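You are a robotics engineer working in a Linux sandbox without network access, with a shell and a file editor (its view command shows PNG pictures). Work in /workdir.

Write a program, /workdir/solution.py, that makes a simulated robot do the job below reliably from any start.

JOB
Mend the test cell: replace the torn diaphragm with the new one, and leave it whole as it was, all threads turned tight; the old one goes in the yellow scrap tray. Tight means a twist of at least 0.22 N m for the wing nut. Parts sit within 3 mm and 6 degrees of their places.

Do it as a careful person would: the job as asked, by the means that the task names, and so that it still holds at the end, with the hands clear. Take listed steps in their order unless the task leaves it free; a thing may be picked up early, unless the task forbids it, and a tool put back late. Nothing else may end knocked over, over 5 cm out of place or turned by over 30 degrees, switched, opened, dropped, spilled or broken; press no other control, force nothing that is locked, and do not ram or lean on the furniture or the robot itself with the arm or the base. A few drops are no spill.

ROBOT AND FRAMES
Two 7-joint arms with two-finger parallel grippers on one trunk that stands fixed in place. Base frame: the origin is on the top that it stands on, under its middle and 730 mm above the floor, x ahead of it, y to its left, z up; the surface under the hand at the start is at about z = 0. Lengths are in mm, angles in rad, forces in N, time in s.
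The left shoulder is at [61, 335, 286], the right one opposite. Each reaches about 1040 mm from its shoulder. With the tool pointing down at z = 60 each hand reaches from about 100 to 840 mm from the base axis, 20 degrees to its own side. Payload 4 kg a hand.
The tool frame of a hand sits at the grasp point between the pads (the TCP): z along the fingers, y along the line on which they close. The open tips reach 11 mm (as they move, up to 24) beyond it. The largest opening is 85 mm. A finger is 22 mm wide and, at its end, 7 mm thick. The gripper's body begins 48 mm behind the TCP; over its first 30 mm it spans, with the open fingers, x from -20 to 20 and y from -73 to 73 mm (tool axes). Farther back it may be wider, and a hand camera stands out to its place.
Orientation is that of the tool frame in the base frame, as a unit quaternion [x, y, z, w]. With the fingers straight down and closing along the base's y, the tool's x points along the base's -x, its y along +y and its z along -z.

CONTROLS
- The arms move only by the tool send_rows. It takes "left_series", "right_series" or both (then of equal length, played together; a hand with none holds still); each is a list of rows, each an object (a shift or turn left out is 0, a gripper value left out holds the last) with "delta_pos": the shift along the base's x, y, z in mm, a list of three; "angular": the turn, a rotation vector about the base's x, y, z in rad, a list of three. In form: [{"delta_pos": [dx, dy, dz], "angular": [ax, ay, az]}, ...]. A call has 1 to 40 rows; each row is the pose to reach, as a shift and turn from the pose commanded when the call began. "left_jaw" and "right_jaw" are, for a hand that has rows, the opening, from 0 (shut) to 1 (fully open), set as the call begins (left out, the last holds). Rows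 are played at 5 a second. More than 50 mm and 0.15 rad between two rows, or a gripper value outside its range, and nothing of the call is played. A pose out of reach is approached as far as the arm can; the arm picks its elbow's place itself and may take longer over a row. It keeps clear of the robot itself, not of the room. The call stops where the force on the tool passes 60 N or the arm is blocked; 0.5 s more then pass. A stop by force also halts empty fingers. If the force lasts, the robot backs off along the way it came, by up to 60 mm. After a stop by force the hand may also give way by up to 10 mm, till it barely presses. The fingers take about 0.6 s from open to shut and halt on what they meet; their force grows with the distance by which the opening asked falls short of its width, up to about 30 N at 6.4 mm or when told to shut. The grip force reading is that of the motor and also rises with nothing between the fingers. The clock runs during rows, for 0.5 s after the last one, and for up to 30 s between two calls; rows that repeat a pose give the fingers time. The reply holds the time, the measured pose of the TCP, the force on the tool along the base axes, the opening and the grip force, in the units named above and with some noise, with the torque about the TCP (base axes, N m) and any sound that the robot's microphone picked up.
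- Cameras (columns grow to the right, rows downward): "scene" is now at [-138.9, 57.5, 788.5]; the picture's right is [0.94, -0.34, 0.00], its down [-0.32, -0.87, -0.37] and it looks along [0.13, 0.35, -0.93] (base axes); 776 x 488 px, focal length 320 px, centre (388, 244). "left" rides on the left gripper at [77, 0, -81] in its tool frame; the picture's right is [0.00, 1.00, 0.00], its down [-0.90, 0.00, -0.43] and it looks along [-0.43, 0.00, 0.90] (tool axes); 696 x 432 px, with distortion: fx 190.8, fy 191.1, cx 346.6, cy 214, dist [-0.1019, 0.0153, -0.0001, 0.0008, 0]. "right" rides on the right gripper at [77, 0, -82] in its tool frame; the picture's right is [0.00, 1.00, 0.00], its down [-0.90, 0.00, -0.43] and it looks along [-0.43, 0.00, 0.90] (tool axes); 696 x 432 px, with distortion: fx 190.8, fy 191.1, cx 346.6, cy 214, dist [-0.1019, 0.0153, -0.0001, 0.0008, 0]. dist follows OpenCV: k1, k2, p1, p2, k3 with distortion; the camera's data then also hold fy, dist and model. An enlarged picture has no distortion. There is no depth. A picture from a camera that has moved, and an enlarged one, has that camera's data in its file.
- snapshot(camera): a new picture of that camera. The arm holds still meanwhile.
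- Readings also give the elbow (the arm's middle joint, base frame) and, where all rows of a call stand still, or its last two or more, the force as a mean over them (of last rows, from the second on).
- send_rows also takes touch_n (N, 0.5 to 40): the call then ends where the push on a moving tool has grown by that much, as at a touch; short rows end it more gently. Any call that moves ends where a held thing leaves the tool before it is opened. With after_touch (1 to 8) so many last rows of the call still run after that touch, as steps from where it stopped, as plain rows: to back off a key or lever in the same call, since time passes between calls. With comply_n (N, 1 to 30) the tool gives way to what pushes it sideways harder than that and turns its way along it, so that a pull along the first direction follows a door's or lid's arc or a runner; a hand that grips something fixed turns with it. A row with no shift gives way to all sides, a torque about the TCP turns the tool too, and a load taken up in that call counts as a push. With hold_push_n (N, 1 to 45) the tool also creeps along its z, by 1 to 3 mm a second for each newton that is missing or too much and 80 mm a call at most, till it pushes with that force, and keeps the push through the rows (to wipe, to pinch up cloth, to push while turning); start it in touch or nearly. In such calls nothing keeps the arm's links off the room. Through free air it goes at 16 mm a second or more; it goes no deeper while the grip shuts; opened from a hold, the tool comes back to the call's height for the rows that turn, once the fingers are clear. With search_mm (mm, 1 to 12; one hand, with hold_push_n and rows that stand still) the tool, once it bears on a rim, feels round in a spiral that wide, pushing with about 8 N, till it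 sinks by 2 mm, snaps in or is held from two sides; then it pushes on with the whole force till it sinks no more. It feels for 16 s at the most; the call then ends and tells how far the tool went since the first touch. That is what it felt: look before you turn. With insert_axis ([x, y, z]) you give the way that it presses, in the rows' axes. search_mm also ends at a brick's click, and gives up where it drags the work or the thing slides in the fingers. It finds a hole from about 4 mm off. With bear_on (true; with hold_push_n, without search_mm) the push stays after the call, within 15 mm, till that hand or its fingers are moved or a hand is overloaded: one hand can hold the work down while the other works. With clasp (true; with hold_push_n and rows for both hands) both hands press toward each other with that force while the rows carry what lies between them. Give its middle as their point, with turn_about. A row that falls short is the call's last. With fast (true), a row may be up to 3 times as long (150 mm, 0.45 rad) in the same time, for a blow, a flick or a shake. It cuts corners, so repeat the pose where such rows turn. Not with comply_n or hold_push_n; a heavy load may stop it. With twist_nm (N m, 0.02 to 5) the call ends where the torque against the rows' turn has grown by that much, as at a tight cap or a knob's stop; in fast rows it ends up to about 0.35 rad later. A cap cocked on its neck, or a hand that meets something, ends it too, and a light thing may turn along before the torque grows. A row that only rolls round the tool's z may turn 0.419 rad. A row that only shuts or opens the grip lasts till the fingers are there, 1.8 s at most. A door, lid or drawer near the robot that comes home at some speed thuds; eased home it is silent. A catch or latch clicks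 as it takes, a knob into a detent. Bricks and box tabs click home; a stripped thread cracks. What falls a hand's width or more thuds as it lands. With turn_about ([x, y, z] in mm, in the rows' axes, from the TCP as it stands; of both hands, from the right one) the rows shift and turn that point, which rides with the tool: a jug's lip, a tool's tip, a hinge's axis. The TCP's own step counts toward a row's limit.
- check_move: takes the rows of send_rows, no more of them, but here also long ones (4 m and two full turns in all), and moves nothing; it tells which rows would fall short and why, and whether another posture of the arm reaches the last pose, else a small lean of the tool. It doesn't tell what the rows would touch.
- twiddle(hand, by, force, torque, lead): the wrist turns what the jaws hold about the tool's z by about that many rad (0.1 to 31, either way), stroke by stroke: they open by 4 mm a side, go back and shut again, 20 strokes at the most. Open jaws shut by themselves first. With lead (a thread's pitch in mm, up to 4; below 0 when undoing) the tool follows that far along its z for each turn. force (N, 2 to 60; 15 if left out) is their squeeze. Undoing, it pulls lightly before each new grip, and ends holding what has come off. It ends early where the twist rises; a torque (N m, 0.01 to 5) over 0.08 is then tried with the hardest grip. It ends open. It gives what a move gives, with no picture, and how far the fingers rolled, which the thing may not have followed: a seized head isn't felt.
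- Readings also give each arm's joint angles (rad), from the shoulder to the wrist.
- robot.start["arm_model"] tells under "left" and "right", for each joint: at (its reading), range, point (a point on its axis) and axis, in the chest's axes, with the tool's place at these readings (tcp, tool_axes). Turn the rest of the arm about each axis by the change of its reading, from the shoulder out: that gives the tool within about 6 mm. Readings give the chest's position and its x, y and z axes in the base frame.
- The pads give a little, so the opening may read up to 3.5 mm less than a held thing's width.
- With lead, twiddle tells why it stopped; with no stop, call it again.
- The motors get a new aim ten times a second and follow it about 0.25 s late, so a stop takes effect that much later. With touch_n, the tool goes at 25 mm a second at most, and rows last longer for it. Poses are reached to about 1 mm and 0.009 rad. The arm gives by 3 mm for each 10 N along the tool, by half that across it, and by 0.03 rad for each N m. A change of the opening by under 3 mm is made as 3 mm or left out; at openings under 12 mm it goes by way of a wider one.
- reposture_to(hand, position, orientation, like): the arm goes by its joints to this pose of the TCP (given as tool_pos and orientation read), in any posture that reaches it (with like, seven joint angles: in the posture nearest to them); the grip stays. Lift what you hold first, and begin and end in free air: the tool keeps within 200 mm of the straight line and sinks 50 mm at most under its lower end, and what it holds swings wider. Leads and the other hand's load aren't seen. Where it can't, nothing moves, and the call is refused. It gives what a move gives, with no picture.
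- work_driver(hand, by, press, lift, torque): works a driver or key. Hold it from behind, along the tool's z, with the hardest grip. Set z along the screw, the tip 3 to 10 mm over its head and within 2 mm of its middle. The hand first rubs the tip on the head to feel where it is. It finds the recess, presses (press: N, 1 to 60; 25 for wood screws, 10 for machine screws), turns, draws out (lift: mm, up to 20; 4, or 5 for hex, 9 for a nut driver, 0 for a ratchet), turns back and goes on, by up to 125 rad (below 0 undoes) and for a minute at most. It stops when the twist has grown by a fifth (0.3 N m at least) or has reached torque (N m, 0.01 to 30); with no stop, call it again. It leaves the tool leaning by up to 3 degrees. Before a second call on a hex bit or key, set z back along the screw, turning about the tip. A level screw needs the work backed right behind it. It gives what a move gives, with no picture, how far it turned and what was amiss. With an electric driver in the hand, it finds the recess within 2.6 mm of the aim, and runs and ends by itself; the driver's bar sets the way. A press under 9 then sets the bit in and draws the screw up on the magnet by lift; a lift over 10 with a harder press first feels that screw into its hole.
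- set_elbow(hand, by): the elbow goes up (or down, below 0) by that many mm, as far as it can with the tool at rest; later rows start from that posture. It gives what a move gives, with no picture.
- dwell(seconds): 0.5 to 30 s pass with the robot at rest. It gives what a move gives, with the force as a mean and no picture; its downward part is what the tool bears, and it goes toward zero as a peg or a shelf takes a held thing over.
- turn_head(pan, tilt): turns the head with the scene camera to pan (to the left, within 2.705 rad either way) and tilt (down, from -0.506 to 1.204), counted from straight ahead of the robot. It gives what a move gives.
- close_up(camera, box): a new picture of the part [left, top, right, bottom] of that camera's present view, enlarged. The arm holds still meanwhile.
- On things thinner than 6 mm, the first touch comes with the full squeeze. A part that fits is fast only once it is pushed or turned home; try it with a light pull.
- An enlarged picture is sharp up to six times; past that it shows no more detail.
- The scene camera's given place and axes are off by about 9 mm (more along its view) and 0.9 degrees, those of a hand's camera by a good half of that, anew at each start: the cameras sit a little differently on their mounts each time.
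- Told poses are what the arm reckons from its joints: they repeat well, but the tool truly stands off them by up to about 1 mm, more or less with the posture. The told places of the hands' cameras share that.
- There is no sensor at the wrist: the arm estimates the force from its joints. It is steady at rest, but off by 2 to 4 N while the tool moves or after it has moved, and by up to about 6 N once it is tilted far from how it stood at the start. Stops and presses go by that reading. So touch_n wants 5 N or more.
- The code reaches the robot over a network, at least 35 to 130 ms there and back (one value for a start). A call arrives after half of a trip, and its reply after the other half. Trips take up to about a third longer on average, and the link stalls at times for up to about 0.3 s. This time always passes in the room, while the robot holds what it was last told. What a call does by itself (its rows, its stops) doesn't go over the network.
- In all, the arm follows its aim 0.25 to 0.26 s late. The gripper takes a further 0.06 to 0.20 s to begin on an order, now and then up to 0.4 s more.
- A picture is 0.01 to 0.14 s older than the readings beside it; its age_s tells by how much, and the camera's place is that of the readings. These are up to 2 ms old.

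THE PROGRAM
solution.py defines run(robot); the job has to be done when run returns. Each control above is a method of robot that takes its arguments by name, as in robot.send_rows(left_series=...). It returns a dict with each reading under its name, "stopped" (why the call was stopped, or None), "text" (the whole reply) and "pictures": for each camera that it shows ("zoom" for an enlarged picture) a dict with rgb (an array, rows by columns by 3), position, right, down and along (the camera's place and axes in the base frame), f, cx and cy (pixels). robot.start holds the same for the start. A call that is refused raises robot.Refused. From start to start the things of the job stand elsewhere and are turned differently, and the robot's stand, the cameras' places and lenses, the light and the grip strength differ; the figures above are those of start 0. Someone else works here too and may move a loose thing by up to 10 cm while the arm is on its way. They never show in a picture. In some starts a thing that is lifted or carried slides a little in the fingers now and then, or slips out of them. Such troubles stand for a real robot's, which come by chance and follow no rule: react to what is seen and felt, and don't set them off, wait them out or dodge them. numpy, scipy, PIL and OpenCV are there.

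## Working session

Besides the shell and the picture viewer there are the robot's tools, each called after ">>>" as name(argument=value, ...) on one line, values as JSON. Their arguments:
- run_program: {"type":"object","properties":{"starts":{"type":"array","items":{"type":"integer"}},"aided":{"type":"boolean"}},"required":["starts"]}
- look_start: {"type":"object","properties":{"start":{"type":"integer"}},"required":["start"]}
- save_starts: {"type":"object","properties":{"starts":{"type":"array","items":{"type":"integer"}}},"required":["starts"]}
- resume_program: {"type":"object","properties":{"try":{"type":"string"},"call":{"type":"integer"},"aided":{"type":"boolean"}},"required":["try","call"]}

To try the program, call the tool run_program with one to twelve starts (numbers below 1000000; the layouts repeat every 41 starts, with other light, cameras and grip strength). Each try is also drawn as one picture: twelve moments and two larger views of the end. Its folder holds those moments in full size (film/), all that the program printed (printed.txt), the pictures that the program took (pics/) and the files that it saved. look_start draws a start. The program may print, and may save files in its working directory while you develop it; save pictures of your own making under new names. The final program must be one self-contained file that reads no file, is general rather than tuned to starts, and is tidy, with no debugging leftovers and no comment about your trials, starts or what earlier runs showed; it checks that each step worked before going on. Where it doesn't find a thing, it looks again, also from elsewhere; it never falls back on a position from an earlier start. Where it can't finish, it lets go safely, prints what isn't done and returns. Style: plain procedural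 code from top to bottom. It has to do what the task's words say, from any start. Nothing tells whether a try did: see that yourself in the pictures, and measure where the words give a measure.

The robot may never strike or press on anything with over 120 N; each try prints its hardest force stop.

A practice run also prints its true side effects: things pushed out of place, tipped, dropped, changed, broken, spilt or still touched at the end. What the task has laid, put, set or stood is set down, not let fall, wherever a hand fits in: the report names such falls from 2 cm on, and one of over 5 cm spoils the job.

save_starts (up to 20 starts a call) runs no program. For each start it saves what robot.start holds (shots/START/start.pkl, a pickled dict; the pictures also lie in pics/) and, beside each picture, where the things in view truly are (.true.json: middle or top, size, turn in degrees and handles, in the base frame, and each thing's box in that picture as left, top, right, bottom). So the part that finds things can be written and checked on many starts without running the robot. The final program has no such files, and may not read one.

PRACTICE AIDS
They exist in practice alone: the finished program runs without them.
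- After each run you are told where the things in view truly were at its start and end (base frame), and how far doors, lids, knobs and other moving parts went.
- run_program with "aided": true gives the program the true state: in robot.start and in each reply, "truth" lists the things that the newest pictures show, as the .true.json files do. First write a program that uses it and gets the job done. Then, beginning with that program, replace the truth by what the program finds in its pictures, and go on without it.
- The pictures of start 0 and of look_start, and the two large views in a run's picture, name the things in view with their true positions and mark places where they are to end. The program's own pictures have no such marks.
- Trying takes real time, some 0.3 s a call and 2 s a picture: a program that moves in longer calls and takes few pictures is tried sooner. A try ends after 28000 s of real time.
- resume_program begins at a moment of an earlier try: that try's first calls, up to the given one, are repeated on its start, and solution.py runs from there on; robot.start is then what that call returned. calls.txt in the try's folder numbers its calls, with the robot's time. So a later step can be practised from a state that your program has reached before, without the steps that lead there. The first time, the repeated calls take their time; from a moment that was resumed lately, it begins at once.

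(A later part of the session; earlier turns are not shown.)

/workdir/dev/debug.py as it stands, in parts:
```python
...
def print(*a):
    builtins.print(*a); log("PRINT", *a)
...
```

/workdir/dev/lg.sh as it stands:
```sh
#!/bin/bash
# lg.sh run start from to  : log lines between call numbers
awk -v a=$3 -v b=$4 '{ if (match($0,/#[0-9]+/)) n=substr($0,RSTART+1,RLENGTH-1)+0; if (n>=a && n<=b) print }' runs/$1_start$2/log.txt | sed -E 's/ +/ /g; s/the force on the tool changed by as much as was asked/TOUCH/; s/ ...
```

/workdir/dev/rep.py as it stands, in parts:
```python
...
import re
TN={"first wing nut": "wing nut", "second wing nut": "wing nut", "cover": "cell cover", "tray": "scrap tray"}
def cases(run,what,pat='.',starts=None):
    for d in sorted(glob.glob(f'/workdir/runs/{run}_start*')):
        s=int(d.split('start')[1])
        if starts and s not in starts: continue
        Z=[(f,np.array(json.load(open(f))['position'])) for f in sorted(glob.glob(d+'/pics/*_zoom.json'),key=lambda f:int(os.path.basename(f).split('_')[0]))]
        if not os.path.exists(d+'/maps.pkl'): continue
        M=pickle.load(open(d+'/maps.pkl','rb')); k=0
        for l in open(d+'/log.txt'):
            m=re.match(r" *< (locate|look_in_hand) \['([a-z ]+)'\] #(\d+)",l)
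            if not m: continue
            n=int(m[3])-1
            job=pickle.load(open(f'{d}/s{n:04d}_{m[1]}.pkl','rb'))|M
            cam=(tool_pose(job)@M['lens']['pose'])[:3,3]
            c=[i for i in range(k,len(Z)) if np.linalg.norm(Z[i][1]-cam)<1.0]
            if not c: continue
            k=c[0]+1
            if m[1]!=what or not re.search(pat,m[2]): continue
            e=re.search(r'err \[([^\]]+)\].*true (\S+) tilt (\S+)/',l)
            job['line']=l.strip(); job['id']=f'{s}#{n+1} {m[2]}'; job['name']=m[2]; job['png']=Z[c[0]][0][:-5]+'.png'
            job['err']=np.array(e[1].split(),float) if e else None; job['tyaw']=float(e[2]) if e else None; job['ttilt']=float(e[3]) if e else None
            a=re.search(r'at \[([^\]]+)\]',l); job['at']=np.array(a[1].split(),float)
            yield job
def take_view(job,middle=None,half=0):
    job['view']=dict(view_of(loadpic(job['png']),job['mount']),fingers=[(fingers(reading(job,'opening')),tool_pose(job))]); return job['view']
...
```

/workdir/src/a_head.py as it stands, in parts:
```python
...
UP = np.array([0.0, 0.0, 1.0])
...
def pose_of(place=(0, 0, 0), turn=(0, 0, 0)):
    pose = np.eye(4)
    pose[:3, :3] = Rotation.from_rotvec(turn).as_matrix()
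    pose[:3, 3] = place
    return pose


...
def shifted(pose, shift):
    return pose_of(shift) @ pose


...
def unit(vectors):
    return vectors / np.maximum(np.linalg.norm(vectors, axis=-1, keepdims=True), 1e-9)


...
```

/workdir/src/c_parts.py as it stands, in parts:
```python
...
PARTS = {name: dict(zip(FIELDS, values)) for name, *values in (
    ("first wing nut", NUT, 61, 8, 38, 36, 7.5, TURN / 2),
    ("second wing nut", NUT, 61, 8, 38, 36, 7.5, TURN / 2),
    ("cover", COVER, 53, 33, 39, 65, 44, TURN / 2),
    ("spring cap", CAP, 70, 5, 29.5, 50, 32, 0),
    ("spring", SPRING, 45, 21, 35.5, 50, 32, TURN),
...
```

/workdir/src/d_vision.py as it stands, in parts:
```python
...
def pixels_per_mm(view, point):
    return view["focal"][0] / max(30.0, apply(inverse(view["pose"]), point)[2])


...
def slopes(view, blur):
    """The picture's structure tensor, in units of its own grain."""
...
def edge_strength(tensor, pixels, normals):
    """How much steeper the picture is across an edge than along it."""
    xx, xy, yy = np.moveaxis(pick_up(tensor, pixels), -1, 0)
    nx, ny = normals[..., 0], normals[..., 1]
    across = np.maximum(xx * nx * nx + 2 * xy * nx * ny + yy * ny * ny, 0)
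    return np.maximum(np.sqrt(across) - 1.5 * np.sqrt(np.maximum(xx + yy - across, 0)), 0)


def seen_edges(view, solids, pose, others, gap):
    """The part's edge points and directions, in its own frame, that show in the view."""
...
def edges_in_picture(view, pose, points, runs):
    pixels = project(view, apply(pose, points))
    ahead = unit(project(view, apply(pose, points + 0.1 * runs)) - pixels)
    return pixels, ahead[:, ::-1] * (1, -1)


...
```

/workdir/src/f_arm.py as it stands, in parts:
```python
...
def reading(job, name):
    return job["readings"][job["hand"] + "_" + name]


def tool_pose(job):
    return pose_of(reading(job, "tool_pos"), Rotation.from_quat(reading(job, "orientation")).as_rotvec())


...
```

```bash
cd /workdir; cat >> src/d_vision.py <<'EOF'
def edge_profiles(view, pose, points, runs):
    """How the picture's edge strength runs across each of a part's edge points, scaled for comparing."""
    pixels, normals = edges_in_picture(view, pose, points, runs)
    scale = pixels_per_mm(view, pose[:3, 3])
    steps = np.linspace(-1.8, 1.8, 19)[:, None] * scale
    strength = edge_strength(slopes(view, 0.25 * scale), pixels[:, None] + normals[:, None] * steps, normals[:, None])
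    strength = strength / (strength + 4)
    return unit((strength - strength.mean(1, keepdims=True)).ravel())


EOF
cat > /tmp/t.py <<'EOF'
exec(open('/workdir/dev/rep.py').read())
ref={}
for job in cases('016','look_in_hand'):
    name=job['name']; part,tool=PARTS[name],tool_pose(job); view=take_view(job)
    key=(job['id'].split('#')[0],name)
    sq=tool @ np.diag([1, min(1.0, reading(job, "opening") / part["width"]), 1, 1])
    if key not in ref:
        held=job['held'][1]; held=pose_of((0,-held[1,3],0))@held
        P,R=seen_edges(view,part['solids'],sq@held,[],1.0); ref[key]=(held,P,R,edge_profiles(view,sq@held,P,R)); continue
    held,P,R,pr=ref[key]
    S=np.arange(-3,12,.25); sc=np.array([pr@edge_profiles(view,shifted(sq@held,-s*UP),P,R) for s in S])
    b=sc.argmax(); print(job['id'],S[b],round(sc[b],2),'2nd',round(sc[np.abs(S-S[b])>1.5].max(),2),'tilt',job['ttilt'],end=' | ')
EOF
python3 /tmp/t.py | sed 's/ wing nut//g; s/clamp //g'
```

```text
1#93 first -0.25 0.64 2nd 0.45 tilt 12.0 | 10#88 first 1.75 0.35 2nd 0.3 tilt 15.0 | 10#95 first -1.5 0.46 2nd 0.41 tilt 14.0 | 10#101 first -2.75 0.69 2nd 0.6 tilt 14.0 | 10#109 first -1.25 0.65 2nd 0.63 tilt 15.0 | 10#115 first -2.5 0.58 2nd 0.55 tilt 15.0 | 10#121 first -3.0 0.43 2nd 0.36 tilt 15.0 | 2#94 first -3.0 0.21 2nd 0.12 tilt 19.0 | 2#99 first -3.0 0.7 2nd 0.6 tilt 19.0 | 2#105 first -3.0 0.54 2nd 0.5 tilt 27.0 | 2#111 first 4.25 0.33 2nd 0.32 tilt 27.0 | 2#117 first 1.25 0.44 2nd 0.42 tilt 27.0 | 2#123 first 0.0 0.38 2nd 0.37 tilt 27.0 | 2#129 first 0.25 0.33 2nd 0.33 tilt 27.0 | 2#135 first 11.75 0.07 2nd 0.06 tilt 28.0 | 3#96 first 2.75 0.77 2nd 0.41 tilt 0.0 | 3#106 first 3.5 0.86 2nd 0.48 tilt 0.0 | 3#116 first 2.75 0.84 2nd 0.49 tilt 0.0 | 4#399 piston -1.0 0.07 2nd 0.06 tilt 0.0 | 4#504 piston -1.0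 0.14 2nd 0.11 tilt 1.0 | 4#529 spring 2.5 0.4 2nd 0.25 tilt 0.0 | 4#630 spring 1.5 0.08 2nd 0.07 tilt 24.0 | 4#658 spring cap -1.0 0.74 2nd 0.15 tilt 0.0 | 4#684 cover -0.25 0.4 2nd 0.24 tilt 0.0 | 4#710 first 2.5 0.57 2nd 0.36 tilt 0.0 | 4#761 second 2.0 0.02 2nd -0.0 tilt 0.0 | 7#168 second 7.75 0.01 2nd -0.05 tilt 16.0 | 7#178 second -0.75 0.09 2nd 0.04 tilt 2.0 | 7#188 second -1.5 0.24 2nd 0.13 tilt 2.0 | 7#198 second -1.5 0.25 2nd 0.11 tilt 2.0 | 7#208 second -0.75 0.34 2nd 0.23 tilt 2.0 | 7#218 second -1.75 0.34 2nd 0.17 tilt 2.0 | 7#228 second -1.5 0.07 2nd 0.04 tilt 2.0 | 7#238 second -1.75 0.27 2nd 0.12 tilt 1.0 | 7#258 second -2.25 0.33 2nd 0.23 tilt 1.0 | 7#267 second 11.75 0.02 2nd 0.01 tilt 1.0 | 7#274 second 11.25 -0.14 2nd -0.18 tilt 16.0 | 7#282 second -3.0 0.67 2nd 0.56 tilt 16.0 | 7#289 second -3.0 0.14 2nd 0.05 tilt 16.0 | 
```

```bash
cd /workdir; dev/lg.sh 016 39 815 982 120 | grep -v "o 46\.\|o 4[56]\.\|o 3[56]\.\|locate\|plan_\|bring\|pick" | sed -E "s/ e[0-9]+ j3.*j7 [-0-9.]+//; s/\{'twist_nm': /tw/; s/: the torque.*//" | awk 'NR<16 || NR>38' | head -75
```

```text
 #815 send1 t911 [ 292.1 -432.8 111.7] az46.1 F [-1.9, 0.9, 0.6] Tz -0.09 o 8.0 
 #816 send1 t912 [ 293.1 -432.3 111.9] az45.7 F [-1.8, 1.7, 0.7] Tz -0.08 o 8.0 
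 #817 send7 t914 [ 292.1 -432.2 106.3] az45.6 F [-1.6, 1.3, 2.5] Tz -0.11 o 8.0 {'touch_n': 6} STO
 < lower_onto ['first wing nut'] #817 True cpu 0.0
 #818 send8 t917 [ 291.1 -433.2 105.8] az-134.6 F [-6.4, -3.7, 5.4] Tz -0.17 o 8.0 tw0.
 #819 send3 t918 [ 291.1 -433.2 105.8] az-134.7 F [-3.5, -3.1, -8.7] Tz -0.16 o 8.0 
 #820 send1 t919 [ 291.1 -433.2 105.8] az-134.7 F [-6.8, -2.4, 4.7] Tz -0.17 o 8.0 
 < comes_off [] #820 False cpu 0.0
 < start_thread ['first wing nut'] #820 False checks 3 cpu 1.0
 > run_down ['first wing nut'] #820
 #823 send11 t928 [ 291.9 -432.5 105.1] az-134.4 F [-0.2, -0.2, 1.8] Tz -0.18 o 8.0 tw0
 #826 send11 t936 [ 291.6 -432.6 103.6] az-134.3 F [-2.9, 0.3, 2.0] Tz -0.12 o 8.0 tw0.
 #828 send11 t944 [ 291.9 -432.1 103.6] az-134.8 F [4.1, 4.9, 1.9] Tz 0.0 o 8.0 tw0.45}
 #831 send11 t953 [ 291.7 -432.8 102.6] az-134.6 F [0.4, 3.4, 0.2] Tz -0.11 o 8.0 tw0.4
 #833 send11 t960 [ 292.6 -431.9 102.8] az-134.4 F [3.1, 5.7, 1.5] Tz -0.09 o 8.0 tw0.4
 #874 send11 t1031 [ 388.2 -528.4 103.7] az-141.2 F [0.8, 0.5, -0.7] Tz -0.01 o 8.0 tw0
 #876 send11 t1039 [ 388.3 -528. 103.3] az-141.4 F [0.8, 2.4, 1.2] Tz -0.09 o 8.0 tw0.4
 #879 send11 t1048 [ 387.7 -528.5 103. ] az-141.5 F [1.9, 1.8, 1.5] Tz -0.2 o 8.0 tw0.4
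 #881 send11 t1056 [ 388.1 -528.5 102.2] az-140.8 F [2.3, 3.6, 1.4] Tz -0.11 o 8.0 tw0.
 #884 send11 t1065 [ 386.9 -529.4 101.6] az-141.9 F [-8.4, -1.2, 2.1] Tz -0.23 o 8.0 tw
 #887 send11 t1074 [ 387.8 -528.4 101.2] az-141.5 F [-5.5, -2.5, 1.7] Tz -0.08 o 8.0 tw
 #889 send11 t1082 [ 388.1 -528.3 100.1] az-141.5 F [-4.7, 2.8, 2.2] Tz 0.07 o 8.0 tw0.
 #892 send11 t1091 [ 387.4 -528.7 99.7] az-141.4 F [-0.9, -1.8, 0.9] Tz -0.06 o 8.0 tw0
 #894 send11 t1098 [ 388. -528.4 99.2] az-141.7 F [-5.8, 3.7, 2.0] Tz 0.0 o 8.0 tw0.45}
 #897 send11 t1107 [ 387.3 -529. 98.5] az-142.1 F [-5.4, -2.1, 1.6] Tz -0.1 o 8.0 tw0.4
 #899 send11 t1115 [ 387.7 -529.5 97.9] az-82.0 F [-2.0, -1.7, 2.0] Tz -0.14 o 8.0 tw0.
 > feels_tight ['second wing nut'] #899
 #900 send2 t1116 [ 387.7 -529.7 97.9] az-83.8 F [-0.6, -0.7, 2.5] Tz 0.08 o 8.0 
 #901 send2 t1117 [ 387.7 -529.7 97.9] az-85.4 F [-0.2, 0.1, 2.3] Tz 0.16 o 8.0 
 #902 send2 t1118 [ 387.7 -529.7 97.9] az-87.3 F [-0.6, 0.4, 2.6] Tz 0.22 o 8.4 
 #903 send2 t1119 [ 387.7 -529.7 97.9] az-89.5 F [0.2, -0.1, 1.4] Tz 0.26 o 8.4 
 #904 send2 t1120 [ 387.6 -529.7 97.9] az-91.5 F [0.1, 0.3, 0.8] Tz 0.23 o 8.4 
 #905 send2 t1120 [ 387.7 -529.6 97.9] az-93.4 F [-1.1, 0.5, 0.3] Tz 0.32 o 8.4 
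 #906 send2 t1122 [ 387.7 -529.6 97.9] az-95.5 F [-1.8, 0.8, 0.4] Tz 0.36 o 8.4 
 #907 send2 t1122 [ 387.6 -529.6 97.9] az-97.4 F [-2.6, 0.5, 0.1] Tz 0.32 o 8.4 
 #908 send2 t1123 [ 387.7 -529.6 97.9] az-99.4 F [-1.9, 0.4, 0.4] Tz 0.39 o 8.4 
 #909 send2 t1124 [ 387.6 -529.6 97.9] az-101.3 F [-1.3, -0.6, 0.7] Tz 0.37 o 8.4 
 < feels_tight ['second wing nut'] #909 False cpu 0.0
 #910 send2 t1125 [ 387.5 -529.4 98. ] az-110.4 F [0.5, -1.8, 1.3] Tz 0.03 o 8.0 tw0.45
 > feels_tight ['second wing nut'] #910
 #911 send2 t1126 [ 387.5 -529.4 98. ] az-112.2 F [0.5, -1.9, 0.6] Tz 0.04 o 8.0 
 #912 send2 t1127 [ 387.6 -529.5 98.1] az-113.6 F [-1.4, -2.4, 0.5] Tz 0.19 o 8.0 
 #913 send2 t1128 [ 387.6 -529.4 98.1] az-115.6 F [-0.9, -1.5, 0.1] Tz 0.4 o 8.4 
 #914 send2 t1129 [ 387.5 -529.4 98.1] az-117.5 F [-0.8, -1.9, 0.8] Tz 0.56 o 8.4 
 #915 send2 t1130 [ 387.6 -529.4 98.1] az-119.3 F [-0.4, -0.8, -0.1] Tz 0.6 o 8.4 
 #916 send2 t1131 [ 387.6 -529.4 98.1] az-121.4 F [0.2, 0.4, 1.5] Tz 0.56 o 8.4 
 #917 send2 t1132 [ 387.6 -529.4 98.1] az-123.4 F [-1.1, -0.2, 0.3] Tz 0.53 o 8.8 
 < feels_tight ['second wing nut'] #917 True cpu 0.0
 < run_down ['second wing nut'] #917 False {'second wing nut': (59.93763195439635)} cpu 0.3
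 > reach_nut ['first wing nut'] #919
 < reach_nut ['first wing nut'] #927 False cpu 0.6
 > run_down ['first wing nut'] #927
 #929 send11 t1154 [ 291.5 -432.1 99.5] az-89.8 F [-3.1, -0.5, 3.2] Tz -0.28 o 8.0 tw0
 > feels_tight ['first wing nut'] #929
 #930 send2 t1155 [ 291.6 -432.1 99.5] az-91.5 F [-2.9, -1.7, 6.6] Tz -0.19 o 8.0 
 #931 send2 t1156 [ 291.6 -432.1 99.5] az-93.5 F [-2.4, -1.6, 1.4] Tz -0.16 o 8.0 
 #932 send2 t1157 [ 291.6 -432.1 99.5] az-95.4 F [-1.8, -1.5, 1.9] Tz -0.14 o 8.0 
 #933 send2 t1158 [ 291.7 -432.1 99.5] az-97.5 F [-2.6, -1.4, 2.0] Tz -0.11 o 8.0 
 #934 send2 t1158 [ 291.6 -432.1 99.5] az-99.7 F [-3.2, -0.7, 5.2] Tz -0.1 o 8.0 
 #935 send2 t1159 [ 291.7 -432.1 99.5] az-101.6 F [-2.5, -0.9, 4.1] Tz -0.15 o 8.0 
 #936 send2 t1160 [ 291.7 -432.2 99.5] az-103.1 F [-3.7, -0.3, 4.8] Tz 0.11 o 8.0 
 #937 send2 t1161 [ 291.9 -432.1 99.5] az-105.5 F [-1.2, -2.1, 2.7] Tz -0.09 o 8.0 
 #938 send2 t1162 [ 291.9 -432.1 99.5] az-107.4 F [-0.3, -0.3, 1.7] Tz 0.0 o 8.0 
 #939 send2 t1163 [ 291.9 -432.1 99.5] az-109.4 F [0.3, -1.9, 1.5] Tz -0.12 o 8.0 
 < feels_tight ['first wing nut'] #939 False cpu 0.1
 #940 send2 t1164 [ 291.9 -432. 99.7] az-121.2 F [-0.6, -1.6, 3.7] Tz -0.21 o 8.0 tw0.4
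 > feels_tight ['first wing nut'] #940
 #941 send2 t1165 [ 291.9 -432.1 99.7] az-123.0 F [-1.3, -2.4, 2.6] Tz -0.26 o 8.0 
 #942 send2 t1166 [ 292. -432.1 99.7] az-125.0 F [-0.9, -1.0, 0.9] Tz -0.17 o 8.0 
 #943 send2 t1167 [ 292. -432.2 99.7] az-126.8 F [-0.9, -1.0, 1.0] Tz -0.07 o 8.0 
 #944 send2 t1168 [ 292. -432.2 99.7] az-128.8 F [-1.1, -0.8, 2.7] Tz -0.01 o 8.0 
 #945 send2 t1169 [ 292. -432.3 99.7] az-130.7 F [-1.5, -0.9, 1.1] Tz -0.07 o 8.0 
 #946 send2 t1170 [ 292.1 -432.2 99.7] az-132.8 F [-2.2, -1.8, 1.2] Tz -0.12 o 8.0 
 #947 send2 t1171 [ 292.1 -432.2 99.7] az-135.0 F [-1.1, -1.0, 4.5] Tz -0.07 o 8.0 
 #948 send2 t1172 [ 292.1 -432.3 99.7] az-137.1 F [-1.9, 0.1, 3.1] Tz -0.17 o 8.0 
```

```bash
cd /workdir; ls; wc -l src/*; cat src/a_head.py src/b_shapes.py src/c_parts.py
```

```text
dev
pics
runs
shots
solution.py
src
start0
tab.py
   75 src/a_head.py
   93 src/b_shapes.py
   79 src/c_parts.py
  192 src/d_vision.py
  125 src/e_scene.py
  152 src/f_arm.py
  133 src/g_survey.py
  142 src/h_plan.py
  219 src/i_handle.py
  150 src/j_nuts.py
   78 src/k_job.py
 1438 total
"""Replace the torn diaphragm of the test cell.

One arm does the job while the other stands aside.  Every part is found by
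fitting its outline to pictures of the hand camera, on the bench, in the cell
and in the fingers.  Lengths are in mm and angles in rad; a pose is a 4 x 4
matrix in the base frame, and a part's own origin is the middle of its foot.
"""
import itertools
import math

import cv2
import numpy as np
from scipy.optimize import least_squares
from scipy.spatial import ConvexHull
from scipy.spatial.transform import Rotation

UP = np.array([0.0, 0.0, 1.0])
TURN = 2 * math.pi
DEG = math.pi / 180


# ---------------------------------------------------------------- geometry

def pose_of(place=(0, 0, 0), turn=(0, 0, 0)):
    pose = np.eye(4)
    pose[:3, :3] = Rotation.from_rotvec(turn).as_matrix()
    pose[:3, 3] = place
    return pose


def standing(place, yaw=0.0):
    return pose_of(place, yaw * UP)


def apply(pose, points):
    return np.asarray(points, float) @ pose[:3, :3].T + pose[:3, 3]


def inverse(pose):
    return np.linalg.inv(pose)


def shifted(pose, shift):
    return pose_of(shift) @ pose


def heading(angle):
    return np.array([math.cos(angle), math.sin(angle), 0.0])


def bearing(vector):
    return math.atan2(vector[1], vector[0])


def wrap(angle, period=TURN):
    return (angle + period / 2) % period - period / 2


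def unit(vectors):
    return vectors / np.maximum(np.linalg.norm(vectors, axis=-1, keepdims=True), 1e-9)


def apart(a, b):
    """The level distance between two places."""
    return math.hypot(a[0] - b[0], a[1] - b[1])


def tilt_of(pose):
    return math.acos(min(1.0, max(-1.0, pose[2, 2])))


def yaw_of(pose):
    return bearing(pose[:3, 0])


# ------------------------------------------------------------------ shapes

def hoops(profile):
    return np.array([r * heading(i * TURN / 16) + z * UP for r, z in profile for i in range(16)])


def lathe(profile, x=0.0):
    """A turned solid from its (radius, height) outline, counter-clockwise."""
    profile = np.array(profile, float)
    section = np.zeros((500, 200), np.uint8)
    cv2.fillPoly(section, [np.round(profile * 5).astype(np.int32)], 1)
    section = cv2.erode(section, np.ones((3, 3), np.uint8), borderValue=1)
    return {"kind": "lathe", "profile": profile, "at": np.array([x, 0.0, 0.0]), "section": section,
            "corners": hoops(profile) + (x, 0, 0)}


def prism(one_face, other_face):
    faces = np.array([one_face, other_face], float)
    corners = faces.reshape(-1, 3)
    return {"kind": "prism", "faces": faces, "planes": ConvexHull(corners).equations, "corners": corners}


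def block(x0, x1, y0, y1, z0, z1):
    corners = [(x0, y0), (x1, y0), (x1, y1), (x0, y1)]
    return prism([(x, y, z0) for x, y in corners], [(x, y, z1) for x, y in corners])


def coil(radius, wire, turns, heights):
    """A wound wire whose middle has these heights after these turns."""
    return {"kind": "coil", "radius": radius, "wire": wire, "turns": turns, "heights": heights,
            "corners": hoops([(radius + wire, heights[0] - wire), (radius + wire, heights[-1] + wire)])}


def inside(solid, points):
    if solid["kind"] == "prism":
        return (points @ solid["planes"][:, :3].T + solid["planes"][:, 3]).max(-1) < -0.15
    if solid["kind"] == "lathe":
        local = points - solid["at"]
        r = np.clip(np.hypot(local[..., 0], local[..., 1]) * 5 + 0.5, 0, 199).astype(int)
        z = np.clip(local[..., 2] * 5 + 0.5, 0, 499).astype(int)
        return (solid["section"][z, r] > 0) & (local[..., 2] > 0.2)
    laps = np.arctan2(points[..., 1:2], points[..., :1]) / TURN % 1 + np.arange(solid["turns"][-1])
    above = np.abs(points[..., 2:] - np.interp(laps, solid["turns"], solid["heights"])).min(-1)
    return np.hypot(np.hypot(points[..., 0], points[..., 1]) - solid["radius"], above) < solid["wire"] - 0.25


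def along_line(a, b, gap):
    count = int(np.linalg.norm(b - a) / gap)
    share = (np.arange(count)[:, None] + 0.5) / max(count, 1)
    return a + share * (b - a), np.tile(unit(b - a), (count, 1))


def outline(solid, eye, gap):
    """Points and directions along the edges and contours that an eye may see."""
    lines = []
    if solid["kind"] == "prism":
        one, other = solid["faces"]
        for i in range(len(one)):
            for a, b in ((one[i - 1], one[i]), (other[i - 1], other[i]), (one[i], other[i])):
                lines.append(along_line(a, b, gap))
    elif solid["kind"] == "lathe":
        sight = eye - solid["at"]
        for (r0, z0), (r, z) in zip(np.roll(solid["profile"], 1, 0), solid["profile"]):
            angles = np.linspace(0, TURN, int(TURN * r / gap), endpoint=False)
            out = np.stack([np.cos(angles), np.sin(angles), 0 * angles], 1)
            lines.append((solid["at"] + r * out + z * UP, np.cross(UP, out)))
            if r == r0 and z > z0 and math.hypot(*sight[:2]) > r > 0:
                for side in (-1, 1):
                    rim = heading(bearing(sight) + side * math.acos(r / math.hypot(*sight[:2])))
                    lines.append(along_line(solid["at"] + r * rim + z0 * UP, solid["at"] + r * rim + z * UP, gap))
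    else:
        laps = np.linspace(0, solid["turns"][-1], int(solid["turns"][-1] * TURN * solid["radius"] / gap))
        core = np.stack([solid["radius"] * np.cos(TURN * laps), solid["radius"] * np.sin(TURN * laps),
                         np.interp(laps, solid["turns"], solid["heights"])], 1)
        run = unit(np.gradient(core, axis=0))
        out = unit(np.cross(run, eye - core)) * solid["wire"]
        lines += [(core + out, run), (core - out, run)]
    return np.concatenate([line[0] for line in lines]), np.concatenate([line[1] for line in lines])


def hidden(points, eye, bodies):
    """Which points lie behind or in one of the bodies, given as (solids, pose)."""
    steps = 0.7 * 1.11 ** np.arange(50) + 0.35 * np.arange(50)
    rays = points[:, None] + unit(eye - points)[:, None] * steps[:, None]
    rays = np.where((steps < np.linalg.norm(eye - points, axis=1)[:, None])[..., None], rays, eye)
    covered = np.zeros(len(points), bool)
    for solids, pose in bodies:
        local = apply(inverse(pose), rays)
        for solid in solids:
            covered[~covered] = inside(solid, local[~covered]).any(1)
    return covered


# ------------------------------------------------------------------- parts

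STUD_X = 68.1
PITCH = 1.25
HEXAGON = [5.5 * heading(i * TURN / 6) for i in range(6)]
WING = [(7.1, 11.3), (18.75, 17.5), (18.75, 28), (-18.75, 28), (-18.75, 17.5), (-7.1, 11.3)]

PLATE = block(-105.8, 105.8, -45.4, 45.4, 0, 5.4)
BODY = block(-83.1, 83.1, -36.1, 36.1, 5.4, 41.9)
BOLTS = [prism([p + (x, y, 5.4) for p in HEXAGON], [p + (x, y, 10.8) for p in HEXAGON])
         for x in (-96, 96) for y in (-33.8, 33.8)]
STUDS = [lathe([(0, 42), (4, 42), (4, 68), (3, 69), (0, 69)], x) for x in (-STUD_X, STUD_X)]
COVER = [block(-83, 83, -29, 29, 0, 8), lathe([(0, 8), (22, 8), (22, 35), (19, 38), (0, 38)])]
NUT = [lathe([(0, 0), (9.45, 0), (9.45, 10.3), (8.45, 11.3), (0, 11.3)]),
       prism([(x, -3.75, z) for x, z in WING], [(x, 3.75, z) for x, z in WING])]
CAP = [lathe([(0, 0), (11, 0), (11, 5), (16, 5), (16, 13), (13, 16), (0, 16)])]
SPRING = [coil(14.1, 1.7, [0, 0.65, 5.35, 6], [1.9, 1.9, 28.3, 28.3])]
PISTON = [lathe([(7.5, 0), (19, 0), (19, 6), (11, 6), (11, 26.2), (10.2, 27), (8.3, 27), (7.5, 26.2)])]
RING = [lathe([(21, 0), (28, 0), (28, 13), (27, 14), (22, 14), (21, 13)])]
DIAPHRAGM = [lathe([(0, 0), (27.5, 0), (27.5, 3), (20.9, 3), (19.4, 3), (7, 3), (7, 17.5), (5.5, 19), (0, 19)])]
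TRAY = [block(-65, 65, -55, 55, 0, 4), block(-65, -62, -55, 55, 4, 28), block(62, 65, -55, 55, 4, 28),
        block(-62, 62, -55, -52, 4, 28), block(-62, 62, 52, 55, 4, 28)]
TRAY_FLOOR = 4.0

# seat: the height of the foot in the cell; entry: how deep it goes in; grip: the TCP's height over the foot;
# opening: of the jaws before and after; width: where they take it; period: the turn after which it looks the same.
FIELDS = ("solids", "seat", "entry", "grip", "opening", "width", "period")
PARTS = {name: dict(zip(FIELDS, values)) for name, *values in (
    ("first wing nut", NUT, 61, 8, 38, 36, 7.5, TURN / 2),
    ("second wing nut", NUT, 61, 8, 38, 36, 7.5, TURN / 2),
    ("cover", COVER, 53, 33, 39, 65, 44, TURN / 2),
    ("spring cap", CAP, 70, 5, 29.5, 50, 32, 0),
    ("spring", SPRING, 45, 21, 35.5, 50, 32, TURN),
    ("piston", PISTON, 39, 16, 39.5, 40, 22, 0),
    ("clamp ring", RING, 39, 3, 26, 72, 56, 0),
    ("torn diaphragm", DIAPHRAGM, 36, 6, 31, 35, 14, 0),
    ("new diaphragm", DIAPHRAGM, 36, 6, 31, 35, 14, 0))}
NUTS = {"first wing nut": -STUD_X, "second wing nut": STUD_X}
STACK = ["cover", "spring cap", "spring", "piston", "clamp ring"]


def moved(solid, x, z):
    if solid["kind"] == "prism":
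        return prism(*(solid["faces"] + (x, 0, z)))
    return lathe(solid["profile"] + (0, z), x)


CLOSED_CELL = ([PLATE] + BOLTS + [BODY] + [moved(solid, 0, 53) for solid in COVER]
               + [moved(solid, x, 61) for x in (-STUD_X, STUD_X) for solid in NUT])
CELL_SHADES = [0.25] + [1.0] * 4 + [0.75, 1.0, 1.0] + [0.6, 0.18] * 2


def tip_of(opening):
    """How far the finger tips reach beyond the TCP."""
    return float(np.interp(opening, [0, 20, 40, 56, 72, 85], [24, 24, 22.6, 19.9, 16, 11]))


def fingers(opening):
    """The gripper as blocks in the tool frame."""
    tip, pad = tip_of(opening), opening / 2
    return [block(-x, x, side * (pad + inner), side * (pad + outer), tip - back, tip - front)
            for side in (-1, 1)
            for x, inner, outer, back, front in ((11.5, -0.3, 8, 38, -0.5), (8, 6, 16, 50, 6), (14, 6, 26, 75, 36))]




def hand_points(opening):
    """Points on the fingers, the palm, the camera and the wrist, in the tool frame."""
    solids = fingers(opening) + [block(-20, 20, -45, 45, -78, -48), block(-38, 38, -45, 45, -130, -70),
                                 block(38, 100, -45, 45, -120, -70), block(-50, 50, -50, 50, -260, -130)]
    return np.concatenate([outline(solid, UP, 7)[0] for solid in solids] + [solid["corners"] for solid in solids])


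def part_points(solids):
    """Points on and in a part, in its own frame."""
    rim = np.concatenate([outline(solid, UP, 7)[0] if solid["kind"] == "prism" else solid["corners"]
                          for solid in solids])
    return np.concatenate([rim, rim * (0.5, 0.5, 1), rim * (1, 0, 1)])
```

```bash
cd /workdir; cat src/d_vision.py src/e_scene.py
```

```text
# ------------------------------------------------------------------ vision

def view_of(picture, mount=np.eye(4)):
    """A picture with its camera; mount is the camera's true pose in its told one."""
    told = np.eye(4)
    told[:3] = np.stack([picture[key] for key in ("right", "down", "along", "position")], 1)
    told[:3, :3] = Rotation.from_matrix(told[:3, :3]).as_matrix()
    return {"told": told, "pose": told @ mount, "rgb": np.asarray(picture["rgb"]), "dist": picture.get("dist"),
            "focal": np.array([picture["f"], picture.get("fy", picture["f"])]),
            "centre": np.array([picture["cx"], picture["cy"]]), "fingers": [], "slopes": {}}


def project(view, points):
    local = apply(inverse(view["pose"]), points)
    flat = local[..., :2] / np.maximum(local[..., 2:], 1e-3)
    if view["dist"] is not None:
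        k1, k2, p1, p2, k3 = view["dist"]
        flat = np.clip(flat, -9, 9)
        x, y = flat[..., 0], flat[..., 1]
        r2 = x * x + y * y
        gain = 1 + r2 * (k1 + r2 * (k2 + r2 * k3))
        flat = np.stack([x * gain + 2 * p1 * x * y + p2 * (r2 + 2 * x * x),
                         y * gain + p1 * (r2 + 2 * y * y) + 2 * p2 * x * y], -1)
    return flat * view["focal"] + view["centre"] - 0.5


def in_frame(view, pixels, margin=4):
    rows, columns = view["rgb"].shape[:2]
    return ((pixels >= margin) & (pixels < np.array([columns, rows]) - margin)).all(-1)


def pixels_per_mm(view, point):
    return view["focal"][0] / max(30.0, apply(inverse(view["pose"]), point)[2])


def pick_up(image, pixels):
    """The image's values at any array of pixel places."""
    flat = np.clip(pixels, -5, 5000).astype(np.float32).reshape(-1, pixels.shape[-2], 2)
    values = [cv2.remap(image, flat[i:i + 30000], None, cv2.INTER_LINEAR) for i in range(0, len(flat), 30000)]
    return np.concatenate(values).reshape(pixels.shape[:-1] + image.shape[2:])


def slopes(view, blur):
    """The picture's structure tensor, in units of its own grain."""
    blur = max(1.0, round(blur * 2) / 2)
    if blur not in view["slopes"]:
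        smooth = cv2.GaussianBlur(np.log(view["rgb"].astype(np.float32) + 25), (0, 0), blur)
        dx, dy = (cv2.Sobel(smooth, cv2.CV_32F, *order) for order in ((1, 0), (0, 1)))
        tensor = np.stack([(dx * dx).sum(2), (dx * dy).sum(2), (dy * dy).sum(2)], 2)
        grain = max(np.median(tensor[::3, ::3, 0] + tensor[::3, ::3, 2]), (0.03 / blur) ** 2)
        view["slopes"][blur] = tensor / np.float32(grain)
    return view["slopes"][blur]


def edge_strength(tensor, pixels, normals):
    """How much steeper the picture is across an edge than along it."""
    xx, xy, yy = np.moveaxis(pick_up(tensor, pixels), -1, 0)
    nx, ny = normals[..., 0], normals[..., 1]
    across = np.maximum(xx * nx * nx + 2 * xy * nx * ny + yy * ny * ny, 0)
    return np.maximum(np.sqrt(across) - 1.5 * np.sqrt(np.maximum(xx + yy - across, 0)), 0)


def seen_edges(view, solids, pose, others, gap):
    """The part's edge points and directions, in its own frame, that show in the view."""
    eye = view["pose"][:3, 3]
    lines = [outline(solid, apply(inverse(pose), eye), gap) for solid in solids]
    points, runs = (np.concatenate(column) for column in zip(*lines))
    keep = in_frame(view, project(view, apply(pose, points)))
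    points, runs = points[keep], runs[keep]
    keep = ~hidden(apply(pose, points), eye, [(solids, pose)] + list(others) + view["fingers"])
    return points[keep], runs[keep]


def edges_in_picture(view, pose, points, runs):
    pixels = project(view, apply(pose, points))
    ahead = unit(project(view, apply(pose, points + 0.1 * runs)) - pixels)
    return pixels, ahead[:, ::-1] * (1, -1)


def edge_offsets(view, pixels, normals, reach):
    """For each edge point, the way to the likeliest edge within reach, and a weight."""
    steps = np.linspace(-1, 1, 33) * max(2.0 * reach, 2.5)
    strength = edge_strength(slopes(view, reach / 4), pixels[:, None] + normals[:, None] * steps[:, None],
                             normals[:, None])
    before, here, after = strength[:, :-2], strength[:, 1:-1], strength[:, 2:]
    merit = (here >= before) * (here > after) * here / (here + 4) * np.exp(-0.5 * (steps[1:-1] / max(reach, 1)) ** 2)
    best = np.arange(len(pixels)), merit.argmax(1)
    bend = np.minimum(before[best] - 2 * here[best] + after[best], -1e-6)
    offsets = steps[1:-1][best[1]] + np.clip((before[best] - after[best]) / (2 * bend), -1, 1) * (steps[1] - steps[0])
    return offsets, merit[best] * (here[best] > 1.5)


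def nudged(pose, step, frame):
    """The pose shifted and turned by six numbers in the axes of a frame."""
    return frame @ pose_of(step[:3], step[3:]) @ inverse(frame) @ pose


def fit_step(rows, offsets, weights, reach, total, spread):
    """One robust least-squares step; spread is how far each number may stray from zero."""
    step = np.zeros(len(spread))
    for _ in range(4):
        weight = weights / (1 + ((offsets - rows @ step) / (0.5 * reach)) ** 2) ** 2 / reach ** 2
        step = np.linalg.solve(rows.T @ (rows * weight[:, None]) + np.diag(spread ** -2.0),
                               rows.T @ (weight * offsets) - total / spread ** 2)
    return step


def refine(view, solids, pose, others, spread, frame=None, reaches=(1.0, 0.6, 0.4, 0.3, 0.25), gap=1.5):
    """Draws the part's edges onto those of the picture; gives the pose and how well they match."""
    frame = pose if frame is None else frame
    spread = np.maximum(spread, 1e-6)
    total = np.zeros(6)
    scale = pixels_per_mm(view, pose[:3, 3])
    for i, reach in enumerate(reaches):
        now = nudged(pose, total, frame)
        if i in (0, len(reaches) // 2):
            points, runs = seen_edges(view, solids, now, others, gap)
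        if len(points) < 12:
            return now, 0.0
        pixels, normals = edges_in_picture(view, now, points, runs)
        offsets, weights = edge_offsets(view, pixels, normals, reach * scale)
        rows = np.stack([((project(view, apply(nudged(pose, total + step, frame), points)) - pixels) * normals).sum(1)
                         for step in 1e-4 * np.eye(6)], 1) / 1e-4
        total += fit_step(rows, offsets, weights, max(reach * scale, 1.0), total, spread)
    now = nudged(pose, total, frame)
    offsets, weights = edge_offsets(view, *edges_in_picture(view, now, points, runs), 0.25 * scale)
    return now, float(np.mean(weights * (np.abs(offsets) < max(0.4 * scale, 1.0))))


def search(view, solids, poses, others, shifts, coarse, count=1, gap=2.5):
    """The best few of the poses, each tried at all the shifts, which lie about coarse apart."""
    found = []
    for pose in poses:
        points, runs = seen_edges(view, solids, pose, others, gap)
        if len(points) < 12:
            continue
        normals = edges_in_picture(view, pose, points, runs)[1]
        tensor = slopes(view, 0.6 * coarse * pixels_per_mm(view, pose[:3, 3]))
        strength = edge_strength(tensor, project(view, apply(pose, points) + shifts[:, None]), normals)
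        scores = (strength / (strength + 4)).mean(1)
        for _ in range(count):
            best = scores.argmax()
            found.append((float(scores[best]), shifted(pose, shifts[best])))
            scores[np.linalg.norm(shifts - shifts[best], axis=1) < 2.5 * coarse] = -1
    return [pose for _, pose in sorted(found, key=lambda pair: -pair[0])[:count]]


def grid(reach, step, one=(1, 0, 0), other=(0, 1, 0)):
    ticks = np.arange(-round(reach / step), round(reach / step) + 1) * step
    return (ticks[:, None, None] * np.array(one) + ticks[None, :, None] * np.array(other)).reshape(-1, 3)


def calibrate(views, solids, guesses):
    """Fits a standing thing's place and yaw together with the camera's mount; guesses has a pose per view."""
    spread = np.array([1e3, 1e3, 1e3, 6, 6, 6, 0.012, 0.012, 0.012])
    numbers = np.r_[guesses[-1][:2, 3], yaw_of(guesses[-1]), np.zeros(6)]

    def arrange(values):
        for view in views:
            view["pose"] = view["told"] @ pose_of(values[3:6], values[6:])
        return standing((values[0], values[1], 0), values[2])

    def misfit(values):
        pose = arrange(values)
        return np.concatenate([((project(view, apply(pose, points)) - targets) * normals).sum(1)
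                               for view, (points, targets, normals) in zip(views, matches)]
                              + [0.3 * (values / spread)[3:]])

    for reaches in ((2.5, 2, 1.5, 1, 0.7, 0.5), (0.7, 0.5, 0.4)):
        matches = []
        for view, guess in zip(views, guesses):
            pose = refine(view, solids, guess, [], [3, 3, 3, 0.01, 0.01, 0.03], reaches=reaches, gap=3.0)[0]
            points, runs = seen_edges(view, solids, pose, [], 3.0)
            pixels, normals = edges_in_picture(view, pose, points, runs)
            scale = pixels_per_mm(view, pose[:3, 3])
            offsets, weights = edge_offsets(view, pixels, normals, 0.4 * scale)
            matches.append((points, pixels + offsets[:, None] * normals, normals * weights[:, None] ** 0.5 / scale))
        numbers = least_squares(misfit, numbers, loss="soft_l1", f_scale=0.15, x_scale=[1, 1, 0.01] + [1] * 3 + [0.01] * 3).x
        guesses = [arrange(numbers)] * len(views)
    return guesses[0], pose_of(numbers[3:6], numbers[6:]), float(np.percentile(np.abs(misfit(numbers)), 75))


def edge_profiles(view, pose, points, runs):
    """How the picture's edge strength runs across each of a part's edge points, scaled for comparing."""
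    pixels, normals = edges_in_picture(view, pose, points, runs)
    scale = pixels_per_mm(view, pose[:3, 3])
    steps = np.linspace(-1.8, 1.8, 19)[:, None] * scale
    strength = edge_strength(slopes(view, 0.25 * scale), pixels[:, None] + normals[:, None] * steps, normals[:, None])
    strength = strength / (strength + 4)
    return unit((strength - strength.mean(1, keepdims=True)).ravel())


MAP_STEP = 2.0


def on_level(view, pixels, height):
    """Where the sight lines through pixels of an undistorted view meet a level plane."""
    rays = np.c_[(np.asarray(pixels) + 0.5 - view["centre"]) / view["focal"], np.ones(len(pixels))] @ view["pose"][:3, :3].T
    eye = view["pose"][:3, 3]
    return eye + rays * ((height - eye[2]) / np.minimum(rays[:, 2:], -0.05))


def cell_candidates(view, count):
    """Where the head camera's picture looks most like a drawing of the closed cell."""
    grey = cv2.GaussianBlur(np.log(view["rgb"].astype(np.float32).mean(2) + 15), (0, 0), 0.8)
    grey = cv2.copyMakeBorder(grey, 200, 200, 200, 200, cv2.BORDER_REPLICATE)
    found = []
    for place in grid(900, 120):
        middle = project(view, place + 40 * UP)
        if np.linalg.norm(place) > 950 or not in_frame(view, middle, -10):
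            continue
        column, row = np.round(middle).astype(int) + 200
        for yaw in np.arange(0, 180, 9) * DEG:
            drawing = np.ones((240, 240), np.float32)
            for solid, shade in zip(CLOSED_CELL, CELL_SHADES):
                pixels = project(view, apply(standing(place, yaw), solid["corners"])) - middle + 120
                cv2.fillConvexPoly(drawing, cv2.convexHull(np.round(pixels).astype(np.int32)), shade)
            mask = cv2.dilate((drawing < 1).astype(np.uint8), np.ones((9, 9), np.uint8))
            cv2.fillConvexPoly(mask, cv2.convexHull(cv2.findNonZero(mask)), 1)
            x, y, w, h = cv2.boundingRect(mask)
            drawing = cv2.GaussianBlur(np.log(drawing), (0, 0), 1.2)[y:y + h, x:x + w]
            window = grey[row + y - 150:row + y + h - 90, column + x - 150:column + x + w - 90]
            scores = cv2.matchTemplate(window, drawing, cv2.TM_CCOEFF_NORMED, mask=mask[y:y + h, x:x + w])
            score, at = cv2.minMaxLoc(np.where(np.abs(scores) <= 1, scores, 0))[1::2]
            found.append((score, standing(on_level(view, [middle + at - 30], 40)[0] - 40 * UP, yaw)))
    best = []
    for score, pose in sorted(found, key=lambda pair: -pair[0]):
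        if len(best) < count and all(apart(pose[:3, 3], other[:3, 3]) > 60 for _, other in best):
            best.append((score, pose))
    return best


def disc(radius):
    return cv2.getStructuringElement(cv2.MORPH_ELLIPSE, (2 * round(radius / MAP_STEP) + 1,) * 2)


def on_map(places, points):
    return (np.asarray(points)[..., 1::-1] - places[0, 0, 1::-1]) / MAP_STEP


def footprint(places, solid, pose):
    mask = np.zeros(places.shape[:2], np.uint8)
    corners = np.round(on_map(places, apply(pose, solid["corners"]))).astype(np.int32)
    return cv2.fillConvexPoly(mask, cv2.convexHull(corners), 1)


def colours_on_map(view, places, height):
    """The view laid onto a level plane, as logarithms of its colours, and what of the plane it shows."""
    points = places + height * UP
    pixels = project(view, points)
    local = apply(inverse(view["pose"]), points)
    shown = in_frame(view, pixels) & (np.hypot(local[..., 0], local[..., 1]) < 2.2 * local[..., 2])
    smooth = cv2.GaussianBlur(np.log(view["rgb"].astype(np.float32) + 15), (0, 0), 0.8)
    return pick_up(smooth, pixels), shown


def past_the_robot(view, places, columns):
    """Which places the view shows with neither its own gripper nor one of the robot's columns in the way."""
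    eye = view["pose"][:3, 3]
    rays = (places - eye)[..., :2]
    shown = np.ones(places.shape[:2], bool)
    for foot, radius in columns:
        share = np.clip(rays @ (foot - eye)[:2] / np.maximum((rays ** 2).sum(2), 1), 0, 1)
        shown &= np.linalg.norm(eye[:2] + share[..., None] * rays - foot[:2], axis=2) > radius + 6
    solids, tool = view["fingers"][0]
    start, ends = apply(inverse(tool), eye), apply(inverse(tool), places)
    for x in (15, -15):
        passing = start + (ends - start) * (start[0] - x) / np.maximum(start[0] - ends[..., :1], 1e-3)
        shown &= (passing[..., 2] > 22) | ((np.abs(passing[..., 1]) < 30) & (passing[..., 2] > -35)) | (np.abs(passing[..., 1]) > 90)
    return shown


def bare_bench(view, places, cell, columns):
    """One where the view shows smooth, bench-coloured ground that reaches up to the cell, else minus one or nought."""
    colours, shown = colours_on_map(view, places, 0)
    shown &= past_the_robot(view, places, columns)
    eye = view["pose"][:3, 3]
    corners = apply(cell, np.concatenate([solid["corners"] for solid in CLOSED_CELL]))
    shadow = {"corners": eye + (corners - eye) * eye[2] / (eye[2] - corners[:, 2:])}
    shown &= footprint(places, shadow, np.eye(4)) == 0
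    tensor = pick_up(slopes(view, 1), project(view, places))
    smooth = shown & (tensor[..., 0] + tensor[..., 2] < 8)
    plate = footprint(places, PLATE, cell)
    beside = (cv2.dilate(plate, disc(60)) > cv2.dilate(plate, disc(20))) & smooth
    if beside.sum() < 200:
        return np.zeros(plate.shape)
    tint = colours - np.median(colours[beside], 0)
    smooth &= (np.ptp(tint, axis=2) < 0.3) & (np.abs(tint.mean(2)) < 0.75)
    smooth = cv2.morphologyEx(smooth.astype(np.uint8), cv2.MORPH_OPEN, disc(10))
    labels = cv2.connectedComponents(smooth, connectivity=4)[1]
    names, counts = np.unique(labels[beside & (smooth > 0)], return_counts=True)
    return shown * (2.0 * np.isin(labels, names[counts > 120]) - 1)


def patches(view, places, height, test, sizes):
    """The poses of the patches of one colour on a level plane that have about these two sizes."""
    colours, shown = colours_on_map(view, places, height)
    tint = colours - np.median(colours[shown] - colours[shown][:, 1:2], 0)
    mask = cv2.morphologyEx((shown & test(*np.moveaxis(tint, 2, 0))).astype(np.uint8), cv2.MORPH_CLOSE, disc(4))
    found = []
    for contour in cv2.findContours(mask, cv2.RETR_EXTERNAL, cv2.CHAIN_APPROX_SIMPLE)[0]:
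        corners = cv2.boxPoints(cv2.minAreaRect(contour))[:, ::-1] * MAP_STEP + places[0, 0, :2]
        sides = sorted((corners[1] - corners[0], corners[2] - corners[1]), key=np.linalg.norm, reverse=True)
        misfit = np.abs(np.linalg.norm(sides, axis=1) + MAP_STEP - sizes).max()
        if misfit < 0.15 * sizes[0] + 4:
            found.append((misfit, standing((*corners.mean(0), 0), bearing(sides[0]))))
    return sorted(found, key=lambda pair: pair[0])


def is_red(red, green, blue):
    return (red - green > 0.55) & (green - blue < 0.35)


def is_yellow(red, green, blue):
    return (green - blue > 0.42) & (red - green > 0.05) & (red - green < 0.55)
```

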